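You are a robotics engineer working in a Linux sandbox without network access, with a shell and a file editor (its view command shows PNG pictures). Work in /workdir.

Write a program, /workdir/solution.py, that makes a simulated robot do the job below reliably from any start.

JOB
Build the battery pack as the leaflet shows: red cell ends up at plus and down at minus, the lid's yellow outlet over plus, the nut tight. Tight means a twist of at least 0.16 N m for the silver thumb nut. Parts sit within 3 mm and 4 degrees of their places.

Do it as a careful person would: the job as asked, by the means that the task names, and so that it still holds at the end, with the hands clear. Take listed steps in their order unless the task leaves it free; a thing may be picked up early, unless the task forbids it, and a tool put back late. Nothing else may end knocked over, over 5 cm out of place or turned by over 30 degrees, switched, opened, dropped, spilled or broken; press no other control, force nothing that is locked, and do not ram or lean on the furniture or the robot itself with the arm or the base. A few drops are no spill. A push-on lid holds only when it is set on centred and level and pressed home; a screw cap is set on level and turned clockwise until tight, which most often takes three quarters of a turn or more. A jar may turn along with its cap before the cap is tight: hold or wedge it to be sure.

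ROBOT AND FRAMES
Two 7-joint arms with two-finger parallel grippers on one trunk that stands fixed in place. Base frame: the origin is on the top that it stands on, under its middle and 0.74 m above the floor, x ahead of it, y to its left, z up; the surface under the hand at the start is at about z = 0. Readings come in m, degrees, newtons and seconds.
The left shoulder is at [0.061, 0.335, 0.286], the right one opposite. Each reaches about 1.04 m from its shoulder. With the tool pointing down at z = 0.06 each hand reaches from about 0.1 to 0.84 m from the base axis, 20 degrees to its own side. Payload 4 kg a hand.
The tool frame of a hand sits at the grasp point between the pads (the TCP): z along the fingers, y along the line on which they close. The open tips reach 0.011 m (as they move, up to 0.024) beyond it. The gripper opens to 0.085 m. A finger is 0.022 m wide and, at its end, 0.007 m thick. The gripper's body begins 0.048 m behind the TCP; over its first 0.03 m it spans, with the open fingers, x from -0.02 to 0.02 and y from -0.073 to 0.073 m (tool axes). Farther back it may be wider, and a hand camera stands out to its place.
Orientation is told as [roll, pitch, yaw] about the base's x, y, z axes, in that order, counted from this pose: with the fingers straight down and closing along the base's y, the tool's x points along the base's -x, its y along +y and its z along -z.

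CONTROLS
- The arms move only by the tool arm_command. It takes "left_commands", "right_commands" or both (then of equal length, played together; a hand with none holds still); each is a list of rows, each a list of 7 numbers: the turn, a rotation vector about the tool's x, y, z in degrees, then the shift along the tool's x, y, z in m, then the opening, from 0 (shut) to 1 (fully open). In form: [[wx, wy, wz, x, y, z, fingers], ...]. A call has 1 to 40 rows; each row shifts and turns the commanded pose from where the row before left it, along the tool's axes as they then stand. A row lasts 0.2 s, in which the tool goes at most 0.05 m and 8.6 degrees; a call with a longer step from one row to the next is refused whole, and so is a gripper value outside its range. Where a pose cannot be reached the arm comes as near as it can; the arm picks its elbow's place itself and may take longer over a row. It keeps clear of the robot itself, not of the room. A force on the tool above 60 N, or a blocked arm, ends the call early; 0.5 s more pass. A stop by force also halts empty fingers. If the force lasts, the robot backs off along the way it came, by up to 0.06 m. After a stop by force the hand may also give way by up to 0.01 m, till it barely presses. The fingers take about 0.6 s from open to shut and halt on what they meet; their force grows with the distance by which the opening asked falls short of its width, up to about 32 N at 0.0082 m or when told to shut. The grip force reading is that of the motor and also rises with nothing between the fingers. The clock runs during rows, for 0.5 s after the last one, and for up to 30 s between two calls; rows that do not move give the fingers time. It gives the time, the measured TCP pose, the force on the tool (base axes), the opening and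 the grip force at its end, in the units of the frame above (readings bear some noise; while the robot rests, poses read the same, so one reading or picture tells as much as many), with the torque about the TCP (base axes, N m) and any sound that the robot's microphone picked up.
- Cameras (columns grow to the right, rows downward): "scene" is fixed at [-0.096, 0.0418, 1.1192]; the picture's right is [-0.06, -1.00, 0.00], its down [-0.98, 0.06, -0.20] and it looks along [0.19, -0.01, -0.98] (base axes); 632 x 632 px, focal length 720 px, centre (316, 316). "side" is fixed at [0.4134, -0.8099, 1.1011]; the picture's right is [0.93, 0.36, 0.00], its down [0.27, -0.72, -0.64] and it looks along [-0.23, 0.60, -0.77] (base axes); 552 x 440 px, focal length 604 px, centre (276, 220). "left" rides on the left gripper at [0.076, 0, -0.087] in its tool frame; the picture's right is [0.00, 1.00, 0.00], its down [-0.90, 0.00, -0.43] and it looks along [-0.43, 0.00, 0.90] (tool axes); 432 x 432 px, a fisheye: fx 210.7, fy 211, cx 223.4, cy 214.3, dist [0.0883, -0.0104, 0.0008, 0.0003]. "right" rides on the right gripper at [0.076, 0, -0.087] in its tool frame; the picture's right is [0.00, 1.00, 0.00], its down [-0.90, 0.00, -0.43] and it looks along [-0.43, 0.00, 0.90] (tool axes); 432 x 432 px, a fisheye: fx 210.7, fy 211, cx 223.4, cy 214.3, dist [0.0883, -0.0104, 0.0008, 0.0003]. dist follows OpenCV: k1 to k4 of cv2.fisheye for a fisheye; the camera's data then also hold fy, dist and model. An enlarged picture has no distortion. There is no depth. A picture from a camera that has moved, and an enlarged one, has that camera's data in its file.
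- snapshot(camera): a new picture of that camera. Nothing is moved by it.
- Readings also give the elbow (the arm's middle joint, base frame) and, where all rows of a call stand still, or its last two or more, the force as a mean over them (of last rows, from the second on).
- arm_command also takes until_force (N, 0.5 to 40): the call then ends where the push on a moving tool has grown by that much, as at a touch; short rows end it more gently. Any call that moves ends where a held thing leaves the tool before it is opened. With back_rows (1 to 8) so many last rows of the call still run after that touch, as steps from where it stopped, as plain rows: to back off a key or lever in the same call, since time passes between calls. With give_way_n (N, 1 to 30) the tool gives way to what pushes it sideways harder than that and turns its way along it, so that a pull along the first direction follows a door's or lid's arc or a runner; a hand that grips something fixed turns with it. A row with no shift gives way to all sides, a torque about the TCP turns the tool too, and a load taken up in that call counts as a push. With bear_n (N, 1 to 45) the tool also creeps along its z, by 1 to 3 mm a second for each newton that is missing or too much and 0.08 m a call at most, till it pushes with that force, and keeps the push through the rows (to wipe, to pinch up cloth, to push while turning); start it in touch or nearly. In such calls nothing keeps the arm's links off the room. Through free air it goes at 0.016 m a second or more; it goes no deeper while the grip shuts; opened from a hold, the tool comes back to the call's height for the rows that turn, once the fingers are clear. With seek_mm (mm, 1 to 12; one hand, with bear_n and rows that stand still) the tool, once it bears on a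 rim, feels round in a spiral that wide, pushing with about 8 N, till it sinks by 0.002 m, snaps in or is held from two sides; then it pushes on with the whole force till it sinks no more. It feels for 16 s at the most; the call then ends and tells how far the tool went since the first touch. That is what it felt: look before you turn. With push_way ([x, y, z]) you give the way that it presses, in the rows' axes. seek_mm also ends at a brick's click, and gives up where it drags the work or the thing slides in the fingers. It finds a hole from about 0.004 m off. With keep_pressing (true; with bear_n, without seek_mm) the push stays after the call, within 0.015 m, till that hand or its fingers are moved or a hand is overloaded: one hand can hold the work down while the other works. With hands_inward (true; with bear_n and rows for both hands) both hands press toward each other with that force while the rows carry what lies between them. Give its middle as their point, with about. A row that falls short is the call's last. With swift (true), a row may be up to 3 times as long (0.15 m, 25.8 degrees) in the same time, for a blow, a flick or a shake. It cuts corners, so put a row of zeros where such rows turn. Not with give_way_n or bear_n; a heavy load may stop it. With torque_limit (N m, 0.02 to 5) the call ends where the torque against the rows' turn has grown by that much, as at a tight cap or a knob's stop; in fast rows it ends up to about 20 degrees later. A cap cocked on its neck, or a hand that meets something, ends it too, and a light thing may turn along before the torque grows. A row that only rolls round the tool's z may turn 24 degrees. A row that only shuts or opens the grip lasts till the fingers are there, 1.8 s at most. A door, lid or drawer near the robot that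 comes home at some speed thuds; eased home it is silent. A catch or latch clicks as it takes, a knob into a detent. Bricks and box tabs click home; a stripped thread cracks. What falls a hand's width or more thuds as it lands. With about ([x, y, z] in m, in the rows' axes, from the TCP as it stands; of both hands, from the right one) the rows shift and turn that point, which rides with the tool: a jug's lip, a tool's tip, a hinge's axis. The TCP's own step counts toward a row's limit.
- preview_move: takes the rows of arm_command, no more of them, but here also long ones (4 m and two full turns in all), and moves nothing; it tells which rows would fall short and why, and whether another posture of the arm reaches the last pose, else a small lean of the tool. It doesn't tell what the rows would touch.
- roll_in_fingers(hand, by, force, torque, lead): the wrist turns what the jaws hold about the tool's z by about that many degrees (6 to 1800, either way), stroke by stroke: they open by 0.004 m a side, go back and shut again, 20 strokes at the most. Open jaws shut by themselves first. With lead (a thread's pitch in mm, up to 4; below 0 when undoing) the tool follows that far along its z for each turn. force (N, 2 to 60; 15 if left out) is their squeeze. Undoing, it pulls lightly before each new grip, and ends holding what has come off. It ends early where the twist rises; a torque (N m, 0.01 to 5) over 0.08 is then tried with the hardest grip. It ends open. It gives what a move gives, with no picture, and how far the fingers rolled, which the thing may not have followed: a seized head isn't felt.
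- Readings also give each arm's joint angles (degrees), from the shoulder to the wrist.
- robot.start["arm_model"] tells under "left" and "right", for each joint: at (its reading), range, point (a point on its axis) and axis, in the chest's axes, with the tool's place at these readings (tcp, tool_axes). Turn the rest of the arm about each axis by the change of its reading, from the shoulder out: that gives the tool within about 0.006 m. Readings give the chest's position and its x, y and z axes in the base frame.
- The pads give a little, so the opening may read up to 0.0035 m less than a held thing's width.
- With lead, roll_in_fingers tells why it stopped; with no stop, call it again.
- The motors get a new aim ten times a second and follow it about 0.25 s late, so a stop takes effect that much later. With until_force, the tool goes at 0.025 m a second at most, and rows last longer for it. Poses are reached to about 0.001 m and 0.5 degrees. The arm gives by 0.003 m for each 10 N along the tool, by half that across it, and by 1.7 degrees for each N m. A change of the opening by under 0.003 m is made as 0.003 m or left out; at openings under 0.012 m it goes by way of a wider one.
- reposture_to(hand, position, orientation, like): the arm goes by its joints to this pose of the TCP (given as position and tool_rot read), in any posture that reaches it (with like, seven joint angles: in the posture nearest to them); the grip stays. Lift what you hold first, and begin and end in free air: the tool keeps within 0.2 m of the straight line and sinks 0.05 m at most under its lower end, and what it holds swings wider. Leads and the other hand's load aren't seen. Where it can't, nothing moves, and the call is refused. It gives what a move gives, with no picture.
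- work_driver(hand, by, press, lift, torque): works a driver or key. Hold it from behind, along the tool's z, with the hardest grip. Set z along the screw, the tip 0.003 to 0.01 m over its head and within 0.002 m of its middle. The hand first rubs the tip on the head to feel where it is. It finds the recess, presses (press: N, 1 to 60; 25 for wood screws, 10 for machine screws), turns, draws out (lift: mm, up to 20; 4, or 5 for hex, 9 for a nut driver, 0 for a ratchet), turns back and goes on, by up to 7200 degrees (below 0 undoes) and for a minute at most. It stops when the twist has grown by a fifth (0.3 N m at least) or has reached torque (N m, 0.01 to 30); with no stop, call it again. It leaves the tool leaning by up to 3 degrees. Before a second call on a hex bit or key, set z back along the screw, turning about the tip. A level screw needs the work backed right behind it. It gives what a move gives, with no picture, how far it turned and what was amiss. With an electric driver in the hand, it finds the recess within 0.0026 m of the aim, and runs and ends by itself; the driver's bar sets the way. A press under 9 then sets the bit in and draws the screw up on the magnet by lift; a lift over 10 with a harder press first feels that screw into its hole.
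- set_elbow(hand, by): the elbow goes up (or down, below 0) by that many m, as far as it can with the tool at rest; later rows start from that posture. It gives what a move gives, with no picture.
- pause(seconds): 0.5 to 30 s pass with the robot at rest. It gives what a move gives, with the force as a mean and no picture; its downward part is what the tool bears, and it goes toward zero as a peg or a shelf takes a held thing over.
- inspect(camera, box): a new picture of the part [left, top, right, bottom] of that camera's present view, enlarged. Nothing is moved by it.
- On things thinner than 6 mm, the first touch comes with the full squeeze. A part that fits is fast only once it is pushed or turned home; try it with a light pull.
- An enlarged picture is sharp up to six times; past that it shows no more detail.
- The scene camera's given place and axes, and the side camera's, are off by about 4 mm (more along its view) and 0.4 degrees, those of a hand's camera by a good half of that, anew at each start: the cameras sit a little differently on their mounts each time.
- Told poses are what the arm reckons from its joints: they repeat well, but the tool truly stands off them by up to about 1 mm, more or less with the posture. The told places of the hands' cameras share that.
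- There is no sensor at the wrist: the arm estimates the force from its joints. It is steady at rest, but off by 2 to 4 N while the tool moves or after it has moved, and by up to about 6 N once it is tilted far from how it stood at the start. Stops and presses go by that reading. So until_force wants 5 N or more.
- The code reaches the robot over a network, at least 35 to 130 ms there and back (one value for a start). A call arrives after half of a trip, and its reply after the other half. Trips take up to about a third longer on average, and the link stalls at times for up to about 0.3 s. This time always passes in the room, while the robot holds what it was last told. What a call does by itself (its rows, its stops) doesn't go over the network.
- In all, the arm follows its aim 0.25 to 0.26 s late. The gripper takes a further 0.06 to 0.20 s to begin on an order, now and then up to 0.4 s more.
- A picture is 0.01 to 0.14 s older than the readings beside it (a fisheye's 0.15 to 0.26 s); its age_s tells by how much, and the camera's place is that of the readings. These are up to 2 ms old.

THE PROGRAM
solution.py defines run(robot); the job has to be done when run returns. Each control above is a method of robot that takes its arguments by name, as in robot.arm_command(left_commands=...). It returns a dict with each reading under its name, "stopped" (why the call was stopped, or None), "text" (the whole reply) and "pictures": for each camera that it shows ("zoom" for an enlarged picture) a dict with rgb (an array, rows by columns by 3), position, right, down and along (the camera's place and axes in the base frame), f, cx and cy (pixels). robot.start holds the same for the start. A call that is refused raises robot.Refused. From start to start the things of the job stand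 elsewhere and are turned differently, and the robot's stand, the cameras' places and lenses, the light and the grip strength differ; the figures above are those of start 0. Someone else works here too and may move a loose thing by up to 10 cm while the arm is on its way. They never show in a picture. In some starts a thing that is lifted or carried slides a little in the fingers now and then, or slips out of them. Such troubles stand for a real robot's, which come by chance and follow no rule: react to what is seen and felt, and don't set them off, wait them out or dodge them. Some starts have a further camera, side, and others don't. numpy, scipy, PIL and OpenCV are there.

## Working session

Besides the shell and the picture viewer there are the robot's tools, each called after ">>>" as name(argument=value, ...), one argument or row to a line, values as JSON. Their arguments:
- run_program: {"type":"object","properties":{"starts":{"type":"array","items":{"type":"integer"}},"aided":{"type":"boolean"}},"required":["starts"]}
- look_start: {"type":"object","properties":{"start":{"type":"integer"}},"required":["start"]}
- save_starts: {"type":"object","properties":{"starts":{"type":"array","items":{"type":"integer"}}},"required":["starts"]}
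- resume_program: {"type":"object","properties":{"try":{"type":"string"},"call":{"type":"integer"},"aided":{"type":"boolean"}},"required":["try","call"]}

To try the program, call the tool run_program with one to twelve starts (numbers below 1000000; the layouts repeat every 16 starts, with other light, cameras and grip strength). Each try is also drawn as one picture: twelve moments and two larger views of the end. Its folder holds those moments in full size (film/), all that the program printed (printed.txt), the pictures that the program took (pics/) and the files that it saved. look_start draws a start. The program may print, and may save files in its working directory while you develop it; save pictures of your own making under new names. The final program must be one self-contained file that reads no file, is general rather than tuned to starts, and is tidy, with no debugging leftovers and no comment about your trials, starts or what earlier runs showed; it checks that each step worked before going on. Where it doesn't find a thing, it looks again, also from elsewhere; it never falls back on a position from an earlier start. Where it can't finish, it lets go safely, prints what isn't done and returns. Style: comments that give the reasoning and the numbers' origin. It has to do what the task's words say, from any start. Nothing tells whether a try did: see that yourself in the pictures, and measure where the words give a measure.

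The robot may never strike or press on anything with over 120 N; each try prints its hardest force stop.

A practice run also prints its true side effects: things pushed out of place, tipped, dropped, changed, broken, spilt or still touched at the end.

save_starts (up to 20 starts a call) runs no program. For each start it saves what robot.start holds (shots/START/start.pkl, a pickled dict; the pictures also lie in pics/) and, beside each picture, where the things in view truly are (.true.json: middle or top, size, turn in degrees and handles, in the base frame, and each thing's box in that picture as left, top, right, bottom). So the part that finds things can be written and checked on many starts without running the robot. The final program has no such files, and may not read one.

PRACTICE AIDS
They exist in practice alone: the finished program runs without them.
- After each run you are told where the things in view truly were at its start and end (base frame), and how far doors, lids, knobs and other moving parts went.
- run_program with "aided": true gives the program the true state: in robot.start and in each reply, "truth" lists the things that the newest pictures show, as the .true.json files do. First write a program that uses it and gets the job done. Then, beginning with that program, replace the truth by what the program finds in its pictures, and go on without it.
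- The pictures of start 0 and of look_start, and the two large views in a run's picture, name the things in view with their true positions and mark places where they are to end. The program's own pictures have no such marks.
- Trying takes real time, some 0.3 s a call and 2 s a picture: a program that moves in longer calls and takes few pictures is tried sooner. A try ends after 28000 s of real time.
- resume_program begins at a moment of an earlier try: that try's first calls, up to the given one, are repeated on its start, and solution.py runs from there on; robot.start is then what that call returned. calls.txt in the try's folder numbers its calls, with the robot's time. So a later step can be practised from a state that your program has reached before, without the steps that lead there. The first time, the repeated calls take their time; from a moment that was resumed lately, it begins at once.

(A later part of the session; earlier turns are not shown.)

```bash
cd /workdir; grep -n -A105 "DROPPED nut" runs/026_start30/log.txt | grep -v "stop:\|picked" | cut -c1-200 | head -90
```

```text
106:[515.5 c295 r245] SETBACK DROPPED nut
107-[521.7 c299 r248]  seat v54 nut h=None m0.04 | true [0.256, -0.599, 0.008] tilt 180 yaw 27.0
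108-[528.7 c302 r251]  note v55 n0.98(250,-602,10) complete
109-[528.7 c302 r251] STEP filled [0, 1, 2, 3, 4, 5] loose l0.54(360,-111,14) l0.55(273,-380,14) n0.98(250,-602,10)
110-[536.6 c305 r254]  note v56 n0.89(257,-599,10) complete
111-[536.6 c305 r254]  refined v56 nut m0.89 [ 258.1 -599.1   10.5] up[0. 0. 1.] b-4.5 | true [0.256, -0.599, 0.008] tilt 180 yaw 27.0
112-[536.6 c307 r255] PLAN right nut left=0 pick yaw 176 lean 0 tw 49 z 28.1 -> [ 198.9 -579.5  102.5] yaw -180 lean 0 tw 61
114-[557.5 c320 r262]  held v58 nut m0.50 d[-2.4  0.1  5.4] turn[ 0. -1.  0.] [ 177.3 -533.3  112.9] | true [0.177, -0.533, 0.116] tilt 180 yaw 32.0
115-[563.5 c324 r264]  set_in True off [-0.1 -0.3 -7.7]
116-[576.5 c331 r271]  seat v59 nut h=-5.2 m0.66 | true [0.199, -0.58, 0.094] tilt 180 yaw -120.0
117-[576.5 c331 r271] SETBACK the nut is not in its seat
118-[580.5 c335 r272]  seat v60 nut h=-5.1 m0.66 | true [0.199, -0.58, 0.094] tilt 180 yaw -120.0
119-[587.5 c338 r276]  note v61 n0.94(193,-582,96) complete
120-[587.5 c338 r276] STEP filled [0, 1, 2, 3, 4, 5] loose l0.54(360,-111,14) l0.55(273,-380,14) n0.94(193,-582,96)
121-[596.4 c341 r280]  note v62 n0.78(199,-579,96) complete
122-[596.4 c341 r280]  refined v62 nut m0.78 [ 200.3 -577.9   96.5] up[0. 0. 1.] b44.7 | true [0.199, -0.58, 0.094] tilt 180 yaw -120.0
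123-[596.4 c343 r280] PLAN right nut left=0 pick yaw 90 lean 0 tw -30 z 114.1 -> [ 198.9 -579.5  102.5] yaw -180 lean 0 tw 61
124-[610.7 c349 r284] SETBACK the nut is no longer where it was
125-[618.1 c355 r287]  seat v64 nut h=-5.6 m0.68 | true [0.199, -0.58, 0.094] tilt 180 yaw -120.0
126-[625.2 c358 r291]  note v65 n0.94(193,-582,96) complete
127-[625.2 c358 r291] STEP filled [0, 1, 2, 3, 4, 5] loose l0.54(360,-111,14) l0.55(273,-380,14) n0.94(193,-582,96)
128-[634.2 c361 r295]  note v66 n0.76(199,-579,96) complete
129-[634.2 c361 r295]  refined v66 nut m0.76 [ 200.5 -578.    96.4] up[0. 0. 1.] b50.0 | true [0.199, -0.58, 0.094] tilt 180 yaw -120.0
130-[634.2 c363 r295] PLAN right nut left=0 pick yaw 95 lean 0 tw -25 z 114.1 -> [ 198.9 -579.5  102.5] yaw -180 lean 0 tw 61
131-[648.4 c369 r299] SETBACK the nut is no longer where it was
132-[655.9 c375 r302]  seat v68 nut h=-4.7 m0.72 | true [0.199, -0.58, 0.094] tilt 180 yaw -120.0
133-[663.0 c378 r305]  note v69 n0.94(193,-582,96) complete
134-[663.0 c378 r305] STEP filled [0, 1, 2, 3, 4, 5] loose l0.54(360,-111,14) l0.55(273,-380,14) n0.94(193,-582,96)
135-[671.9 c381 r309]  note v70 n0.77(199,-578,96) complete
136-[671.9 c381 r309]  refined v70 nut m0.77 [ 198.9 -579.8   96.5] up[0. 0. 1.] b46.8 | true [0.199, -0.58, 0.094] tilt 180 yaw -120.0
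137-[671.9 c383 r309] PLAN right nut left=0 pick yaw 107 lean 0 tw -13 z 114.2 -> [ 198.9 -579.5  102.5] yaw -180 lean 0 tw 61
139-[696.4 c395 r318]  held v72 nut m0.46 d[-0.7 -0.1  5.7] turn[ 0.  -0.9  0. ] [ 179.5 -533.7  112.4] | true [0.18, -0.534, 0.116] tilt 180 yaw -45.0
140-[702.4 c399 r321]  set_in True off [ 0.2  0.3 -7.8]
141-[715.8 c406 r327]  seat v73 nut h=-5.4 m0.67 | true [0.199, -0.58, 0.094] tilt 180 yaw 163.0
142-[715.8 c406 r327] SETBACK the nut is not in its seat
143-[719.9 c410 r329]  seat v74 nut h=-5.5 m0.67 | true [0.199, -0.58, 0.094] tilt 180 yaw 163.0
144-[727.0 c413 r332]  note v75 n0.94(193,-582,96) complete
145-[727.0 c413 r332] STEP filled [0, 1, 2, 3, 4, 5] loose l0.54(360,-111,14) l0.55(273,-380,14) n0.94(193,-582,96)
146-[736.0 c416 r336]  note v76 n0.76(199,-579,96) complete
147-[736.0 c416 r336]  refined v76 nut m0.76 [ 198.7 -579.7   96.5] up[0. 0. 1.] b46.6 | true [0.199, -0.58, 0.094] tilt 180 yaw 163.0
148-[736.0 c418 r336] PLAN right nut left=0 pick yaw -88 lean 0 tw 152 z 114.2 -> [ 198.9 -579.5  102.5] yaw -180 lean 0 tw 61
150-[757.6 c430 r346]  held v78 nut m0.48 d[-0.6  0.2  6.2] turn[ 0. -1.  0.] [ 178.8 -533.3  112. ] | true [0.179, -0.533, 0.116] tilt 180 yaw 72.0
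151-[763.7 c434 r349]  set_in True off [ 0.2  0.  -7.6]
152-[776.7 c441 r356]  seat v79 nut h=-5.3 m0.67 | true [0.199, -0.58, 0.094] tilt 180 yaw -78.0
153-[776.7 c441 r356] SETBACK the nut is not in its seat
154-[780.6 c445 r358]  seat v80 nut h=-5.4 m0.66 | true [0.199, -0.58, 0.094] tilt 180 yaw -78.0
155-[787.8 c448 r362]  note v81 n0.93(193,-582,96) complete
156-[787.8 c448 r362] STEP filled [0, 1, 2, 3, 4, 5] loose l0.54(360,-111,14) l0.55(273,-380,14) n0.93(193,-582,96)
157-[796.8 c451 r365]  note v82 n0.78(199,-578,96) complete
158-[796.8 c451 r365]  refined v82 nut m0.78 [ 200.  -578.    96.4] up[0. 0. 1.] b47.7 | true [0.199, -0.58, 0.094] tilt 180 yaw -78.0
159-[796.8 c453 r366] PLAN right nut left=0 pick yaw 78 lean 0 tw -42 z 114.1 -> [ 198.9 -579.5  102.5] yaw -180 lean 0 tw 61
160-[811.6 c459 r369] SETBACK the nut is no longer where it was
161-[818.7 c465 r372]  seat v84 nut h=-5.5 m0.71 | true [0.199, -0.58, 0.094] tilt 180 yaw -78.0
162-[825.8 c468 r375]  note v85 n0.93(193,-582,96) complete
163-[825.8 c468 r375] STEP filled [0, 1, 2, 3, 4, 5] loose l0.54(360,-111,14) l0.55(273,-380,14) n0.93(193,-582,96)
164-[834.7 c471 r378]  note v86 n0.77(199,-578,96) complete
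165-[834.7 c471 r379]  refined v86 nut m0.77 [ 200.1 -578.1   96.4] up[0. 0. 1.] b46.2 | true [0.199, -0.58, 0.094] tilt 180 yaw -78.0
166-[834.7 c473 r379] PLAN right nut left=0 pick yaw 91 lean 0 tw -29 z 114.1 -> [ 198.9 -579.5  102.5] yaw -180 lean 0 tw 61
167-[848.9 c479 r383] SETBACK the nut is no longer where it was
168-[856.3 c485 r386]  seat v88 nut h=-4.8 m0.69 | true [0.199, -0.58, 0.094] tilt 180 yaw -78.0
169-[863.3 c488 r389]  note v89 n0.93(193,-582,96) complete
170-[863.3 c488 r389] STEP filled [0, 1, 2, 3, 4, 5] loose l0.54(360,-111,14) l0.55(273,-380,14) n0.93(193,-582,96)
171-[872.1 c491 r392]  note v90 n0.77(198,-579,96) complete
172-[872.1 c491 r392]  refined v90 nut m0.77 [ 198.4 -579.8   96.5] up[0. 0. 1.] b46.1 | true [0.199, -0.58, 0.094] tilt 180 yaw -78.0
173-[872.1 c493 r392] PLAN right nut left=0 pick yaw -104 lean 0 tw 137 z 114.2 -> [ 198.9 -579.5  102.5] yaw -180 lean 0 tw 61
175-[892.6 c505 r401]  held v92 nut m0.51 d[-0.4  0.1  6.2] turn[-0.  -0.9  0. ] [ 179.3 -533.2  112.2] | true [0.18, -0.533, 0.116] tilt 180 yaw -154.0
176-[898.6 c509 r404]  set_in True off [-0.4 -0.1 -8.2]
177-[911.7 c516 r412]  seat v93 nut h=-5.1 m0.71 | true [0.199, -0.58, 0.094] tilt 180 yaw 51.0
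178-[911.7 c516 r412] SETBACK the nut is not in its seat
179-[915.6 c520 r413]  seat v94 nut h=-4.5 m0.72 | true [0.199, -0.58, 0.094] tilt 180 yaw 51.0
180-[922.6 c523 r417]  note v95 n0.94(193,-582,96) complete
181-[922.6 c523 r417] STEP filled [0, 1, 2, 3, 4, 5] loose l0.54(360,-111,14) l0.55(273,-380,14) n0.94(193,-582,96)
182-[931.5 c526 r421]  note v96 n0.76(199,-578,96) complete
183-[931.5 c526 r421]  refined v96 nut m0.76 [ 200.2 -577.9   96.4] up[0. 0. 1.] b45.6 | true [0.199, -0.58, 0.094] tilt 180 yaw 51.0
184-[931.5 c528 r421] PLAN right nut left=0 pick yaw -89 lean 0 tw 151 z 114.1 -> [ 198.9 -579.5  102.5] yaw -180 lean 0 tw 61
186-[953.5 c540 r432]  held v98 nut m0.48 d[-1.9  0.   5.6] turn[ 0.1 -0.3  0. ] [ 177.9 -533.4  113.5] | true [0.178, -0.534, 0.117] tilt 180 yaw -41.0
187-[959.5 c544 r435]  set_in True off [ 0.   0.5 -7.8]
188-[972.7 c551 r441]  seat v99 nut h=-5.4 m0.68 | true [0.199, -0.58, 0.094] tilt 180 yaw 164.0
189-[972.7 c551 r441] SETBACK the nut is not in its seat
190-[976.6 c555 r442]  seat v100 nut h=-5.5 m0.68 | true [0.199, -0.58, 0.094] tilt 180 yaw 164.0
191-[983.6 c558 r446]  note v101 n0.94(193,-582,96) complete
192-[983.6 c558 r446] STEP filled [0, 1, 2, 3, 4, 5] loose l0.54(360,-111,14) l0.55(273,-380,14) n0.94(193,-582,96)
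193-[992.6 c561 r449]  note v102 n0.76(199,-579,96) complete
194-[992.6 c561 r449]  refined v102 nut m0.76 [ 198.8 -579.9   96.5] up[0. 0. 1.] b44.9 | true [0.199, -0.58, 0.094] tilt 180 yaw 164.0
195-[992.6 c563 r450] PLAN right nut left=0 pick yaw -105 lean 0 tw 136 z 114.2 -> [ 198.9 -579.5  102.5] yaw -180 lean 0 tw 61
197-[1012.4 c575 r458]  held v104 nut m0.47 d[-0.2  0.4  5.7] turn[ 0.  -0.5  0. ] [ 179.6 -533.5  112.6] | true [0.18, -0.534, 0.116] tilt 180 yaw 89.0
198-[1018.5 c579 r460]  set_in True off [ 0.1  0.1 -8.2]
199-[1031.5 c586 r466]  seat v105 nut h=-5.3 m0.72 | true [0.199, -0.58, 0.094] tilt 180 yaw -64.0
200-[1031.5 c586 r466] SETBACK the nut is not in its seat
201-[1035.4 c590 r467]  seat v106 nut h=-5.5 m0.70 | true [0.199, -0.58, 0.094] tilt 180 yaw -64.0
```

```bash
cd /workdir && wc -l dev/src/* && cat dev/build.sh && cat dev/src/00_head.py dev/src/10_models.py
```

```text
   86 dev/src/00_head.py
  231 dev/src/10_models.py
  414 dev/src/20_vision.py
  360 dev/src/30_arm.py
  124 dev/src/40_bench.py
  248 dev/src/50_plan.py
  446 dev/src/60_job.py
 1909 total
#!/bin/bash
# concatenates the parts; with an argument, appends that dev file (overrides for experiments)
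cd /workdir
cat dev/src/*.py > dev/prog.py
if [ "$1" = "lib" ]; then exit 0; fi
if [ -n "$1" ]; then cat dev/prog.py "$@" > solution.py; else cp dev/prog.py solution.py; fi
"""Build the battery pack: four cells, the spacer, the lid and the thumb nut.

Each part is found by fitting a model of it to the pictures, looked at again
from close by, gripped, measured in the fingers and only then set in. A part
that has fallen over, or cannot be taken straight, is first set down the right
way up on a free spot. Lengths are in metres and angles in degrees; a pose is a
4 x 4 matrix, in the base frame unless it says otherwise.
"""
import dataclasses
import functools
import heapq
import itertools

import cv2
import numpy as np
from scipy.optimize import least_squares
from scipy.spatial.transform import Rotation

# ------------------------------------------------------------------ geometry

X, Y, Z = np.eye(3)
norm = np.linalg.norm
inv = np.linalg.inv


def unit(v):
    return v / (norm(v, axis=-1, keepdims=True) + 1e-12)


def turn(axis, degrees):
    """The rotation by so many degrees (one number or several) about a unit axis."""
    return Rotation.from_rotvec(np.multiply.outer(degrees, axis), degrees=True).as_matrix()


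def turn_vector(rotation):
    return Rotation.from_matrix(rotation).as_rotvec(degrees=True)


def angle(a, b):
    return np.degrees(np.arctan2(norm(np.cross(a, b)), a @ b))


def swing(a, b):
    """The least rotation that takes direction a to direction b."""
    return turn(unit(np.cross(a, b)), angle(a, b))


def wrapped(degrees):
    return (degrees + 180) % 360 - 180


def pose(place=(0, 0, 0), rotation=np.eye(3)):
    """A pose, or a stack of poses from stacks of places or rotations."""
    place, rotation = np.asarray(place, float), np.asarray(rotation, float)
    out = np.zeros(np.broadcast_shapes(place.shape[:-1], rotation.shape[:-2]) + (4, 4))
    out[..., :3, :3], out[..., :3, 3], out[..., 3, 3] = rotation, place, 1
    return out


def carried(frame, points):
    return np.asarray(points) @ frame[:3, :3].T + frame[:3, 3]


def shifted(frame, by):
    return pose(by) @ frame


def nudged(frame, step, axes=np.eye(3)):
    """The pose shifted by step[:3] and turned about its origin by step[3:], in the given axes."""
    rotation = Rotation.from_rotvec(step[..., 3:] @ axes.T, degrees=True).as_matrix()
    return pose(frame[:3, 3] + step[..., :3] @ axes.T, rotation @ frame[:3, :3])


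def bearing(v):
    return np.degrees(np.arctan2(v[1], v[0]))


def apart(a, b):
    """The level distance between two poses."""
    return norm(a[:2, 3] - b[:2, 3])


def corners(low, high):
    return np.array(list(itertools.product(*zip(low, high))), float)


# -------------------------------------------------------------------- models
# Sizes are those of the parts, as measured in enlarged pictures. A model's
# origin is the middle of its main body, and z points up in the finished pack.

COLOURS = ("red", "green", "blue", "yellow", "orange", "black", "grey", "silver", "white", "wood")

CELL_RADIUS, CELL_HALF = 0.0105, 0.035
BAR_HALF_LENGTH, BAR_HALF_WIDTH = 0.0565, 0.014   # shell, spacer and lid share one outline
HOLES = (0.042, 0.0175, -0.0175, -0.042)          # along the row, from the outer plus
SHELL_TOP, SHELL_FOOT, POST_TOP = 0.034, 0.004, 0.094
RACK_TOP, RACK_HOLES = 0.030, (-0.069, -0.023, 0.023, 0.069)
LEAFLET_LEAN = 30


def steps(half, spacing):
    """The middles of equal pieces of -half..half, each about `spacing` long."""
    count = max(1, round(2 * half / spacing))
    return ((np.arange(count) + 0.5) / count * 2 - 1) * half


def around(count):
    return turn(Z, (np.arange(count) + 0.5) * 360 / count) @ X


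class Model:
    """What a thing looks like (coloured spots and edge points) and how it can lie.

    A round model is always rolled about its z till its x faces the camera, so
    that its outline runs along its +y and -y sides.
    """

    def __init__(self, name, keys, low, high, least=0.4, is_round=False, spacing=0.004, grain=0.001):
        self.name, self.keys, self.is_round = name, keys, is_round   # keys: its telling colours
        self.least = least   # the match from which it is believed; plain things need a higher one
        self.spacing, self.grain = spacing, grain   # of its points; of the pixels it is sought in
        self.low, self.high = np.array(low), np.array(high)
        self.spots = np.empty((0, 8))    # point, normal, weight, colour
        self.edges = np.empty((0, 13))   # point, tangent, the two faces' normals, length
        self.rests = []                  # (its direction that points up, its origin's height)

    def paint(self, colour, points, normals, area):
        rows = np.empty((len(points), 8))
        rows[:, :3], rows[:, 3:6] = points, normals
        rows[:, 6:] = area / len(points), COLOURS.index(colour)
        self.spots = np.vstack([self.spots, rows])

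    def trace(self, points, tangents, face, other_face, length):
        rows = np.empty((len(points), 13))
        rows[:, :3], rows[:, 3:6], rows[:, 6:9], rows[:, 9:12] = points, tangents, face, other_face
        rows[:, 12] = length / len(points)
        self.edges = np.vstack([self.edges, rows])

    def patch(self, colour, middle, u, v, normal, stress=1.0, holes=()):
        """A rectangle middle +- u +- v, less round holes given as (x, radius)."""
        spacing = 1.5 * self.spacing
        points = np.array([middle + a * unit(u) + b * unit(v)
                           for a in steps(norm(u), spacing) for b in steps(norm(v), spacing)])
        area = 4 * norm(u) * norm(v) * stress / len(points)
        for x, radius in holes:
            points = points[np.hypot(points[:, 0] - x, points[:, 1]) > radius + 0.001]
        self.paint(colour, points, normal, area * len(points))

    def block(self, colour, middle, half, stress=1.0, holes=(), rounding=0.003):
        """A box with rounded corners; the holes run through it along z."""
        for i, j, k in ((0, 1, 2), (1, 2, 0), (2, 0, 1)):
            a, b, c = np.eye(3)[[i, j, k]]
            for side in (-1, 1):
                self.patch(colour, middle + side * half[k] * c, half[i] * a, half[j] * b,
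                           side * c, stress, holes if k == 2 else ())
            if k < 2:
                along = steps(half[k] - rounding, self.spacing)
                for s, t in itertools.product((-1, 1), repeat=2):
                    line = middle + s * half[i] * a + t * half[j] * b + np.outer(along, c)
                    self.trace(line, c, s * a, t * b, 2 * half[k])

    def rim(self, middle, radius, normal, outer=False, stress=1.0):
        """A circle in a face; an outer rim also shows from the side."""
        out = around(int(np.clip(2 * np.pi * radius / self.spacing * 1.5, 12, 24)))
        self.trace(middle + radius * out, np.cross(Z, out), normal, out if outer else normal,
                   2 * np.pi * radius * stress)

    def ring(self, colour, middle, inner, outer, normal, stress=1.0):
        self.paint(colour, middle + (inner + outer) / 2 * around(10), normal,
                   np.pi * (outer ** 2 - inner ** 2) * stress)

    def mantle(self, colour, radius, z0, z1, stress=1.0):
        """The half of a cylinder's side that faces the camera, with its outline."""
        middle, half = (z0 + z1) / 2, (z1 - z0) / 2
        out = turn(Z, np.array([-50.0, -17, 17, 50])) @ X
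        for z in middle + steps(half, 0.008):
            self.paint(colour, radius * out + z * Z, out, 2.5 * radius * min(0.008, 2 * half) * stress)
        for side in (-1, 1):
            line = side * radius * Y + np.outer(middle + steps(half, self.spacing), Z)
            self.trace(line, Z, unit(side * Y + 2 * X), unit(side * Y - 2 * X), 2 * half)


def cell_model():
    """z points to the red end, which has a 14 mm band and the smaller metal disc."""
    r, h = CELL_RADIUS, CELL_HALF
    m = Model("cell", ("green", "red"), (-r, -r, -h), (r, r, h), is_round=True)
    m.mantle("green", r, -h, h - 0.014)
    m.mantle("red", r, h - 0.014, h, stress=2)
    m.ring("red", h * Z, 0.005, r, Z, stress=2)
    m.ring("green", -h * Z, 0.008, r, -Z, stress=2)
    m.ring("silver", -h * Z, 0, 0.008, -Z, stress=0.5)
    for side, disc in ((1, 0.0043), (-1, 0.008)):
        m.rim(side * (h - 0.0005) * Z, r + 0.0001, side * Z, outer=True)
        m.rim(side * h * Z, disc, side * Z)
    out = around(20)
    m.trace((h - 0.014) * Z + r * out, np.cross(Z, out), out, out, 2 * np.pi * r)
    m.rests = [(Z, h), (-Z, h), (X, r)]
    return m


def spacer_model():
    half = np.array([BAR_HALF_LENGTH, BAR_HALF_WIDTH, 0.0055])
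    m = Model("spacer", ("blue",), -half, half)
    m.block("blue", np.zeros(3), half, holes=[(x, 0.0115) for x in HOLES] + [(0, 0.003)])
    for side in (-1, 1):
        for x in HOLES:
            m.rim([x, 0, side * half[2]], 0.0117, side * Z)
        m.rim(side * half[2] * Z, 0.00315, side * Z)
    m.rests = [(Z, half[2]), (Y, half[1]), (X, half[0])]
    return m


def lid_model():
    """x points to the yellow outlet."""
    half = np.array([BAR_HALF_LENGTH, BAR_HALF_WIDTH, 0.007])
    m = Model("lid", ("grey",), -half, half + 0.008 * Z, 0.5)
    m.block("grey", np.zeros(3), half)
    # Nothing dark shows at the outlet, nor on the white lettering.
    x, y, z = m.spots[:, :3].T
    m.spots = m.spots[(m.spots[:, 5] < 0.5) | ((x < 0.036) & ((x > -0.018) | (abs(y) > 0.004)))]
    m.block("yellow", np.array([0.047, 0, 0.011]), np.array([0.004, 0.008, 0.004]),
            stress=5, rounding=0.001)
    m.spots = m.spots[(m.spots[:, 2] < 0) | (m.spots[:, 5] > -0.5)]
    for side in (-1, 1):
        m.rim(side * half[2] * Z, 0.0032, side * Z, stress=2)
    for x in HOLES:   # the pockets for the cells, black on black
        m.rim([x, 0, -half[2]], 0.0108, -Z, stress=0.3)
    # Upside down it rests on the outlet and the far end: 8 mm over 100 mm.
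    m.rests = [(Z, half[2]), (turn(Y, -4.5) @ -Z, 0.0115), (Y, half[1]), (-Y, half[1]),
               (X, half[0]), (-X, half[0])]
    return m


def nut_model():
    """A knurled disc with a boss underneath."""
    r, boss, hole = 0.0123, 0.007, 0.00325
    top, under, foot = 0.0055, -0.0045, -0.0105
    m = Model("nut", ("silver",), (-r, -r, foot), (r, r, top), 0.7, is_round=True, spacing=0.003, grain=0.0007)
    m.ring("silver", top * Z, 0.004, 0.008, Z)
    m.ring("silver", top * Z, 0.008, r, Z)
    m.ring("black", top * Z, 0, 0.002, Z, stress=6)
    m.ring("silver", under * Z, boss, r, -Z)
    m.ring("silver", foot * Z, hole, boss, -Z)
    m.mantle("silver", r, under, top, stress=0.1)   # it mirrors its surroundings
    m.rim((top - 0.0003) * Z, r, Z, outer=True)
    m.rim(under * Z, r - 0.0002, -Z, outer=True, stress=0.5)
    m.rim(top * Z, hole, Z, stress=2)
    m.rim(foot * Z, boss, -Z)
    m.rim(foot * Z, hole, -Z, stress=2)
    # It can also lie on the edges of boss and disc together.
    m.rests = [(Z, -foot), (-Z, top), (X, r), (turn(Y, 48) @ Z, 0.0122)]
    return m


def shell_model():
    """The origin is the middle of the top face; an orange plate holds it."""
    low, high = (-BAR_HALF_LENGTH, -BAR_HALF_WIDTH, SHELL_FOOT - SHELL_TOP), (BAR_HALF_LENGTH, BAR_HALF_WIDTH, 0)
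    m = Model("shell", ("orange",), low, high)
    m.patch("white", np.zeros(3), BAR_HALF_LENGTH * X, BAR_HALF_WIDTH * Y, Z,
            holes=[(x, 0.011) for x in HOLES] + [(0, 0.005)])
    for x in HOLES:   # the lower edge of the chamfer shows best
        m.rim([x, 0, -0.0013], 0.0108, Z)
    for side in (-1, 1):
        m.trace(side * BAR_HALF_WIDTH * Y + np.outer(steps(0.052, 0.004), X), X, -side * Y, -side * Y, 0.1)
        m.trace(side * BAR_HALF_LENGTH * X + np.outer(steps(0.010, 0.004), Y), Y, -side * X, -side * X, 0.02)
        m.patch("orange", [side * 0.069, 0, low[2]], 0.006 * X, 0.012 * Y, Z)
        m.patch("orange", [0, side * 0.021, low[2]], 0.06 * X, 0.003 * Y, Z, stress=0.5)
    m.rests = [(Z, SHELL_TOP)]
    return m


def rack_model():
    half = np.array([0.09, 0.022, RACK_TOP / 2])
    m = Model("rack", ("wood",), -half, half, 0.55, spacing=0.005)
    m.block("wood", np.zeros(3), half, holes=[(x, 0.012) for x in RACK_HOLES])
    for x in RACK_HOLES:
        m.rim([x, 0, half[2]], 0.011, Z)
    m.rests = [(Z, half[2])]
    return m


def leaflet_model():
    """The origin is the middle of the printed face; what props it up lies behind, in -z."""
    half = np.array([0.21, 0.1485, 0.0005])
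    m = Model("leaflet", ("white",), (-0.21, -0.1485, -0.16), half, spacing=0.015, grain=0.004)
    m.patch("white", np.zeros(3), half[0] * X, half[1] * Y, Z, stress=0.05)
    for side in (-1, 1):   # the margins are blank
        m.patch("white", side * 0.205 * X, 0.004 * X, half[1] * Y, Z)
        m.trace(side * half[0] * X + np.outer(steps(half[1], 0.012), Y), Y, Z, unit(side * X - 9 * Z), 0.3)
    m.patch("white", -0.144 * Y, half[0] * X, 0.004 * Y, Z)
    m.trace(-half[1] * Y + np.outer(steps(half[0], 0.012), X), X, Z, unit(-Y - 9 * Z), 0.6)
    m.rests = [(turn(X, LEAFLET_LEAN - 90) @ Z, 0.132)]
    return m


CELL, SPACER, LID, NUT = cell_model(), spacer_model(), lid_model(), nut_model()
SHELL, RACK, LEAFLET = shell_model(), rack_model(), leaflet_model()
OUTLET = Model("outlet", ("yellow",), (0, 0, 0), (0.008, 0.016, 0.008))


@dataclasses.dataclass(eq=False)
class Thing:
    model: Model
    pose: np.ndarray
    match: float = 1.0    # how well its picture agreed with the model, 0 to 1
    floor: float = -1.0   # the height under which a hole hides it

    @property
    def place(self):
        return self.pose[:3, 3]

    @property
    def up(self):
        """Its own direction that now points up."""
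        return self.pose[2, :3]
```

```bash
cd /workdir && cat dev/src/20_vision.py
```

```text
# -------------------------------------------------------------------- vision


def over(value, level, width):
    """A soft test of value > level."""
    return np.clip((value - level) / width + 0.5, 0, 1)


def colour_maps(rgb):
    """How well each pixel agrees with each of COLOURS.

    The log ratios u = red / green and v = blue / green hardly change with the
    light. They are near (1.2, -0.1) for red, (0.65, -0.65) orange, (-0.7, -0.6)
    green, (-0.6, 0.3) the spacer, (-0.2, 0.1) the mat, (0.1, -1.2) yellow and
    (0.15, -0.3) wood; the limits lie about halfway between neighbours.
    """
    red, green, blue = np.moveaxis(np.log(rgb + 10), -1, 0)
    u, v, level = red - green, blue - green, rgb.max(axis=-1)
    neutral = over(v - u, -0.26, 0.14) * over(u - v, -0.2, 0.14) * over(u + v, -0.25, 0.2) * over(-u, -0.25, 0.2)
    maps = dict(
        red=over(u, 0.5, 0.3) * over(u + 1.8 * v, 0.15, 0.4),
        green=over(-u, 0.2, 0.2) * over(-v, 0.15, 0.2),
        blue=over(v - u + (level - 130).clip(-25) / 220, 0.62, 0.25) * over(v - u, 0.3, 0.15) * over(v, 0.08, 0.1),
        yellow=over(-v, 0.65, 0.3) * over(-u, -0.32, 0.15) * over(u, -0.15, 0.1) * over(level, 90, 40),
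        orange=over(u, 0.42, 0.15) * over(-u - 1.8 * v, -0.15, 0.4),
        black=over(-level, -90, 50),
        grey=neutral * over(-level, -175, 50),   # the black lid, also in glare
        silver=neutral * over(level, 85, 50),
        white=neutral * over(level, 125, 60),
        wood=over(u - v, 0.25, 0.14) * over(-u, -0.45, 0.15) * over(u, 0.02, 0.08))
    return np.stack([maps[name] for name in COLOURS]).astype(np.float32)


def blurred(image, sigma):
    return cv2.GaussianBlur(image, (0, 0), sigma)


def camera_frame(picture):
    axes = np.array([picture["right"], picture["down"], picture["along"]]).T
    return pose(picture["position"], Rotation.from_matrix(axes).as_matrix())


class View:
    """A pinhole picture and its camera; `focus` is the point whose distance sets the scale."""

    def __init__(self, picture, focus, mount=np.eye(4), gains=(1, 1, 1), blinds=()):
        self.rgb, self.focus = np.float32(picture["rgb"]) * np.float32(gains), np.asarray(focus, float)
        self.frame = camera_frame(picture) @ mount
        self.lens = np.array([[picture["f"], 0, picture["cx"]], [0, picture["f"], picture["cy"]], [0, 0, 1]])
        self.eye = self.frame[:3, 3]
        self.pixel = (self.focus - self.eye) @ self.frame[:3, 2] / picture["f"]   # metres
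        self.tones = blurred(np.log(self.rgb + 25), 0.8)
        # Pixels that the robot itself covers, and those at the border, tell nothing.
        self.shown = np.zeros(self.rgb.shape[:2], np.uint8)
        self.shown[2:-2, 2:-2] = 1
        self.layers = {}
        for points in blinds:
            self.hide(points)

    def hide(self, points):
        """Leaves out what lies behind the convex body with these corners."""
        cv2.fillConvexPoly(self.shown, cv2.convexHull(self.project(points).astype(np.int32)), 0)
        self.layers.clear()

    def matrix(self, mount=np.eye(4)):
        return self.lens @ inv(self.frame @ mount)[:3]

    def project(self, points, mount=np.eye(4)):
        matrix = self.matrix(mount)
        image = np.atleast_2d(points) @ matrix[:, :3].T + matrix[:, 3]
        return image[:, :2] / np.maximum(image[:, 2:], 0.005)

    def shows(self, points):
        height, width = self.shown.shape
        u, v = np.rint(np.clip(self.project(points), 0, [width - 1, height - 1])).astype(int).T
        return self.shown[v, u] > 0

    def at_height(self, pixel, z):
        ray = self.frame[:3, :3] @ inv(self.lens) @ [*pixel, 1]
        return self.eye + ray * (z - self.eye[2]) / min(ray[2], -1e-3)

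    def match(self, thing):
        return self.layer(thing.model.grain).rate(thing.model, thing.pose[None], thing.floor)[0]

    def colour(self, name, points):
        layer = self.layer(0.001)
        index, _ = layer.locate(layer.matrix[None], points)
        return layer.colours[COLOURS.index(name)].take(index).mean()

    def balance(self, shell):
        """The gains that make the shell's top the slightly warm white that it is."""
        spots = SHELL.spots[SHELL.spots[:, 7] == COLOURS.index("white"), :3]
        pixels = np.float32(self.project(carried(shell.pose, spots)))
        samples = cv2.remap(self.rgb, pixels[None], None, cv2.INTER_NEAREST)[0]
        white = samples[samples[:, 2] >= np.median(samples[:, 2])].mean(0) + 1
        return np.clip(np.array([1.02, 1, 0.95]) * white[1] / white, 0.85, 1.18)

    def layer(self, grain, smear=0.0):
        """The colour maps and the edge field, at `grain` metres a pixel if the picture is finer."""
        if (grain, smear) not in self.layers:
            self.layers[grain, smear] = Layer(self, min(1.0, self.pixel / grain), smear)
        return self.layers[grain, smear]


class Layer:
    """A view made ready for rating many poses at once."""

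    def __init__(self, view, scale, smear):
        size = max(8, round(view.rgb.shape[1] * scale)), max(8, round(view.rgb.shape[0] * scale))
        rgb = cv2.resize(view.rgb, size, interpolation=cv2.INTER_AREA)
        sx, sy = size[0] / view.rgb.shape[1], size[1] / view.rgb.shape[0]
        self.shrink = np.array([[sx, 0, (sx - 1) / 2], [0, sy, (sy - 1) / 2], [0, 0, 1]])
        self.matrix, self.eye, self.size = self.shrink @ view.matrix(), view.eye, size
        self.pixel = view.pixel / sx
        self.shown = cv2.resize(view.shown, size, interpolation=cv2.INTER_NEAREST).astype(np.float32)
        self.shown[[0, -1]] = self.shown[:, [0, -1]] = 0
        self.colours = colour_maps(rgb)
        # Edges are kept as vectors of twice their angle, so that either polarity
        # counts alike, and level off with contrast, so that faint ones count too.
        tones = blurred(np.log(rgb + 25), 0.6)
        gx, gy = (cv2.Sobel(tones, cv2.CV_32F, *order, scale=1 / 8) for order in ((1, 0), (0, 1)))
        field = np.stack([(gy * gy - gx * gx).mean(-1), (-2 * gx * gy).mean(-1)])
        self.field = field / ((gx * gx + gy * gy).mean(-1) + 0.035 ** 2)
        if smear:
            sigma = smear / self.pixel
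            self.colours = np.stack([blurred(plane, sigma) for plane in self.colours])
            self.field = np.stack([blurred(plane, sigma) for plane in self.field]) * float(np.hypot(1, sigma / 1.5))

    def locate(self, matrices, points):
        """Flat pixel indices of the points under each matrix, and their homogeneous places."""
        image = matrices[..., :3] @ points.T + matrices[..., 3:]
        depth = np.maximum(image[:, 2], 0.005)
        u = np.clip(image[:, 0] / depth + 0.5, 0, self.size[0] - 1).astype(np.intp)
        v = np.clip(image[:, 1] / depth + 0.5, 0, self.size[1] - 1).astype(np.intp)
        return v * self.size[0] + u, image

    def rate(self, model, poses, floor=-1.0, thin=1):
        """Agreement, 0 to 1, of the model's colours and edges with the picture at each pose."""
        poses = facing(model, poses, self.eye).astype(np.float32)
        matrices = self.matrix.astype(np.float32) @ poses
        eye = np.einsum("nji,nj->ni", poses[:, :3, :3], self.eye.astype(np.float32) - poses[:, :3, 3])

        def frontal(points, normals):
            return (eye @ normals.T - (points * normals).sum(1)) / norm(eye, axis=1, keepdims=True)

        def mean(points, index, weight, value):
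            # What is hidden is mostly forgiven, up to about half of the whole.
            weight = weight * (poses[:, 2, :3] @ points.T + poses[:, 2, 3:] > floor)
            seen = weight * self.shown.take(index)
            whole = weight.sum(1) + 1e-12
            return (seen * value).sum(1) / np.maximum(0.75 * seen.sum(1) + 0.25 * whole, 0.65 * whole)

        spots = model.spots[::thin].astype(np.float32)
        index, _ = self.locate(matrices, spots[:, :3])
        value = self.colours.take(index + spots[:, 7].astype(np.intp) * self.shown.size)
        colour = mean(spots[:, :3], index, spots[:, 6] * np.maximum(frontal(spots[:, :3], spots[:, 3:6]), 0), value)

        edges = model.edges[::thin].astype(np.float32)
        points = edges[:, :3]
        index, image = self.locate(matrices, points)
        along = matrices[..., :3] @ edges[:, 3:6].T
        du, dv = ((along[:, i] * image[:, 2] - image[:, i] * along[:, 2]) for i in (0, 1))
        length = du * du + dv * dv + 1e-12
        value = (self.field[0].take(index) * (du * du - dv * dv) + self.field[1].take(index) * 2 * du * dv) / length
        one, other = frontal(points, edges[:, 6:9]) > 0, frontal(points, edges[:, 9:12]) > 0
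        # On the outline, where only one face shows, the model's colour has to end.
        beyond, _ = self.locate(matrices, points + model.spacing * unit(edges[:, 6:9] + edges[:, 9:12]))
        value = value - 0.7 * (one != other) * self.colours[COLOURS.index(model.keys[0])].take(beyond)
        outline = mean(points, index, (one | other) * edges[:, 12] * np.sqrt(length), value)
        return colour * (0.2 + 0.8 * outline)

    def seeds(self, model, most):
        """Pixels of the view at which the model's key colours stand out on its scale."""
        key = self.colours[[COLOURS.index(name) for name in model.keys]].max(0) * self.shown
        size = model.high - model.low
        sigma = 0.25 * np.sqrt(size.max() * np.median(size)) / self.pixel
        contrast = blurred(key, sigma) - blurred(key, 2.5 * sigma)
        span = 2 * int(0.7 * sigma) + 3
        v, u = np.nonzero((contrast >= cv2.dilate(contrast, np.ones((span, span)))) & (contrast > 0.03))
        order = np.argsort(-contrast[v, u])[:most]
        return (np.c_[u, v, np.ones(len(u))][order] @ inv(self.shrink).T)[:, :2]


def facing(model, poses, eye):
    """The poses, with a round model rolled to face the camera."""
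    if not model.is_round:
        return poses
    axis, toward = poses[..., :3, 2], eye - poses[..., :3, 3]
    side = unit(np.cross(axis, toward + 1e-7 * X))
    return pose(poses[..., :3, 3], np.stack([np.cross(side, axis), side, axis], axis=-1))


def resting(up):
    """A rotation that makes the direction `up` point up."""
    return turn(X, 180) if up[2] < -0.9999 else swing(up, Z)


def search(view, thing, spread, axes=np.eye(3), grounded=False):
    """The best pose near the thing's; `spread` is the doubt in its three shifts and turns.

    A cloud of guesses is rated, and the next cloud is drawn more narrowly
    round the best few. In a wide search the first clouds are rated on a
    smeared copy of the picture, where a near miss still counts. A grounded
    guess is lowered till it touches the table.
    """
    model, spread = thing.model, np.array(spread, float)
    random = np.random.default_rng(0)
    any_way, wide = spread[5] >= 180, spread[0] > 0.005
    count = 200 if not spread[3:].any() else 1200 if wide and not model.is_round else 600
    guesses = random.normal(0, spread, (count, 6))
    guesses[0] = 0
    width = np.minimum(spread, 30) / 2.5
    for rank in range(7):
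        poses = nudged(thing.pose, guesses, axes)
        if grounded:
            poses[:, 2, 3] = -(poses[:, 2, :3] @ model.edges[:, :3].T).min(1)
        layer = view.layer(model.grain, smear=2 * model.grain * (wide and rank < 3))
        match = layer.rate(model, poses, thing.floor, thin=3 if rank < 4 else 1)
        order = np.argsort(-match)
        if rank == 3 and match[order[0]] < 0.12:
            break
        best = guesses[order[:max(2, 20 - 4 * rank)]]
        fresh = best[random.integers(len(best), size=count // (3 if rank < 3 else 6))]
        guesses = np.vstack([best, fresh + random.normal(0, width, fresh.shape)])
        if any_way and not model.is_round:
            # A long part also fits fairly well end for end, or a hole further along.
            slide = np.r_[poses[order[0], :2, 0], np.zeros(4)] * spread[0]
            guesses = np.vstack([guesses, best + [0, 0, 0, 0, 0, 180],
                                 best[0] + np.outer(np.linspace(-4, 4, 61), slide)])
        width = width * 0.6
    return Thing(model, poses[order[0]], match[order[0]], thing.floor)


def inside(thing, point, margin=0.0):
    """Whether the point lies over or under a level thing's outline."""
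    local = carried(inv(thing.pose), point)[:2]
    return np.all(local > thing.model.low[:2] - margin) and np.all(local < thing.model.high[:2] + margin)


def distinct(things):
    """The best of each group of matches that claim the same room."""
    kept = []
    for thing in sorted(things, key=lambda t: -t.match):
        if not any(clash(thing, other) for other in kept):
            kept.append(thing)
    return kept


def spine(thing):
    """Points along a thing's longest axis."""
    size = thing.model.high - thing.model.low
    return carried(thing.pose, np.outer(np.linspace(-0.4, 0.4, 9), size * (size == size.max())))


def clash(a, b):
    if a.model is b.model is LEAFLET:
        return apart(a.pose, b.pose) < 0.35
    gaps = norm(spine(a)[:, None] - spine(b)[None], axis=2)
    return gaps.min() < (0.017 if a.model is b.model else 0.011) or apart(a.pose, b.pose) < 0.012


def detect(view, model, supports=(), expected=(), most=12):
    """Matches of the model in the view, best first.

    Each seed is tried in every way that the model can rest, on the table and
    on or in those `supports` (thing, height of its top, depth of its holes)
    that lie under it.
    """
    size = (model.high - model.low).max()
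    found = []
    layer = view.layer(model.grain)
    seeds = [*layer.seeds(model, most), *(view.project(place)[0] for place in expected)]
    if model is RACK:   # it is the colour of the table, but the cells in it stand out
        seeds += [*layer.seeds(CELL, 5)]
    if model is LID:    # shadows are as dark, but its outlet stands out
        seeds += [*layer.seeds(OUTLET, 2)]
    for pixel in seeds:
        trials = []
        for (up, height), (holder, top, depth) in itertools.product(model.rests, [(None, 0, 0), *supports]):
            sunk = model is CELL and up[2] != 0 and depth > 0
            place = view.at_height(pixel, height + top - sunk * depth)
            if holder is None or inside(holder, place, 0.02):
                start = Thing(model, pose(place, resting(up)), floor=top if sunk else -1)
                any_way = not (model.is_round and abs(up[2]) == 1)
                trial = search(view, start, (0.15 * size, 0.15 * size, 0, 0, 0, 180 * any_way))
                if (inside(holder, trial.place) if holder else
                        not any(inside(other, trial.place, -0.003) for other, _, _ in supports)):
                    trials.append(trial)
        # From afar a nut looks much the same however it lies; the usual way goes first.
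        found += sorted(trials, key=lambda t: -t.match - 0.05 * (abs(t.up[2]) > 0.99))[:1]
    return distinct(found)


def detect_leaflets(view, shell):
    """Leaflets stand behind the work and face the robot; arms and wall are as white, so no seeds."""
    (up, height), = LEAFLET.rests
    guesses = [Thing(LEAFLET, pose([shell.place[0] + 0.27, shell.place[1] + dy, height], turn(Z, -90) @ resting(up)))
               for dy in np.arange(-0.8, 0.81, 0.1)]
    return distinct([search(view, guess, (0.05, 0.05, 0, 0, 0, 8)) for guess in guesses])


def find_edges(view, model, at, reach, floor, mount):
    """The model's visible edge points, the picture's edges within `reach` of them, and their normals."""
    points, tangents = carried(at, model.edges[:, :3]), model.edges[:, 3:6] @ at[:3, :3].T
    toward = unit(view.eye - points)
    frontal = np.maximum(*[(model.edges[:, i:i + 3] @ at[:3, :3].T * toward).sum(1) for i in (6, 9)])
    keep = ((frontal > 0.02) & (points[:, 2] > floor) & view.shows(points)
            & (norm(np.cross(tangents, toward), axis=1) > 0.15))
    if not keep.any():
        return np.empty((0, 3)), np.empty((0, 2)), np.empty((0, 2))
    pixels = view.project(points[keep], mount)
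    along = unit(view.project(points[keep] + 1e-4 * tangents[keep], mount) - pixels)
    across = along[:, ::-1] * [1, -1]
    reach = max(reach / view.pixel, 1.5)
    offsets = np.arange(-reach - 1.5, reach + 1.6, 0.5)
    profile = 0
    for slide in (-1.5, 0, 1.5):
        line = (pixels + slide * along)[:, None] + offsets[:, None] * across[:, None]
        profile = profile + cv2.remap(view.tones, line.astype(np.float32), None, cv2.INTER_CUBIC) / 3
    slope, offsets = norm(profile[:, 4:] - profile[:, :-4], axis=2), offsets[2:-2]
    # Of several edges the strong and near one is taken; a parabola gives its exact place.
    peak = (slope[:, 1:-1] >= slope[:, :-2]) & (slope[:, 1:-1] > slope[:, 2:]) & (slope[:, 1:-1] > 0.06)
    worth = peak * np.sqrt(slope[:, 1:-1]) * np.exp(-(offsets[1:-1] / reach) ** 2)
    index, rows = worth.argmax(1) + 1, np.arange(len(pixels))
    a, b, c = (slope[rows, index + i] for i in (-1, 0, 1))
    offset = offsets[index] + 0.25 * (a - c) / np.minimum(a - 2 * b + c, -1e-9)
    good = worth.max(1) > 0
    return model.edges[keep, :3][good], (pixels + offset[:, None] * across)[good], across[good]


def snugness(view, thing):
    """How many of the thing's edge points lie within about 0.25 mm of an edge in the picture."""
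    at = facing(thing.model, thing.pose, view.eye)
    points, pixels, across = find_edges(view, thing.model, at, 0.0005, thing.floor, np.eye(4))
    error = ((view.project(carried(at, points)) - pixels) * across).sum(1) * view.pixel
    return np.exp(-(error / 0.00025) ** 2).sum()


def fit(thing, views, doubt, axes=np.eye(3), mount_doubt=np.zeros(6), reach=0.003, guides=()):
    """The thing moved till its edges lie on those of the pictures, and the camera's correction.

    `doubt` tells how far it may be off in each of the three shifts and turns,
    in `axes`; `mount_doubt` the same for the camera on its mount. Where the views
    disagree at first, `guides` gives the pose at which each one shows the thing.
    """
    model, doubts = thing.model, np.r_[doubt, mount_doubt]
    free = doubts > 0
    start = facing(model, thing.pose, views[0].eye)

    def unpack(values):
        step = np.zeros(12)
        step[free] = values * doubts[free]
        return nudged(start, step[:6], axes), nudged(np.eye(4), step[6:])

    def misfit(values, found, noise):
        at, mount = unpack(values)
        parts = [values]
        for view, (points, pixels, across) in zip(views, found):
            # Edge errors are mostly shared, so that a picture counts as some 20
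            # measurements; Cauchy's loss mutes the edges of other things.
            error = ((view.project(carried(at, points), mount) - pixels) * across).sum(1)
            error = error / max(noise / view.pixel, 0.4)
            parts.append(np.sign(error) * np.sqrt(np.log1p(error ** 2) * 20 / max(len(error), 20)))
        return np.concatenate(parts)

    values = np.zeros(free.sum())
    for window in np.geomspace(reach, reach / 4, 4):
        at, mount = unpack(values)
        found = [find_edges(view, model, guide, window, thing.floor, mount)
                 for view, guide in zip(views, guides or [at] * len(views))]
        values = least_squares(misfit, values, args=(found, 0.003 if guides else window / 5), max_nfev=8).x
        guides = ()
    at, mount = unpack(values)
    return Thing(model, at, thing.match, thing.floor), mount


class Camera:
    """A fixed camera, or that of a hand."""

    def __init__(self, robot, name, blinds, arm=None):
        self.robot, self.name, self.blinds, self.arm = robot, name, blinds, arm
        self.data = robot.start["pictures"][name]
        self.frame = camera_frame(self.data)
        if arm:
            self.frame = inv(arm.tool) @ self.frame
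        self.mount, self.gains = np.eye(4), np.ones(3)   # corrections, found at the shell

    def look(self, focus, half):
        """An enlarged view of what lies within `half` of the focus, or None if that is out of sight."""
        data = self.data
        x, y, z = carried(inv(self.arm.tool @ self.frame if self.arm else self.frame), focus)
        off_axis = np.arctan2(np.hypot(x, y), z)
        radius = np.tan(min(off_axis, 1.5))
        if data.get("model") == "fisheye":
            radius = off_axis * (1 + np.polyval([*data["dist"][::-1], 0], off_axis ** 2))
        middle = np.array([data["cx"], data["cy"]]) + data["f"] * radius * unit(np.array([x, y]))
        size = np.array(data["rgb"].shape[1::-1])
        span = min(2 * data["f"] * np.arctan(half / norm([x, y, z])), size.min())
        if np.any(abs(middle - size / 2) > size / 2 + span / 4):
            return None
        corner = np.clip(middle - span / 2, 0, size - span)
        return self.enlarged([*corner, *(corner + span)], focus)

    def look_wide(self):
        """All that a fixed camera sees."""
        along = self.frame[:3, 2]
        focus = self.frame[:3, 3] - along * self.frame[2, 3] / min(along[2], -0.2)
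        return self.enlarged([0, 0, *self.data["rgb"].shape[1::-1]], focus)

    def enlarged(self, box, focus):
        picture = self.robot.inspect(camera=self.name, box=[int(edge) for edge in box])["pictures"]["zoom"]
        return View(picture, focus, self.mount, self.gains, self.blinds())
```

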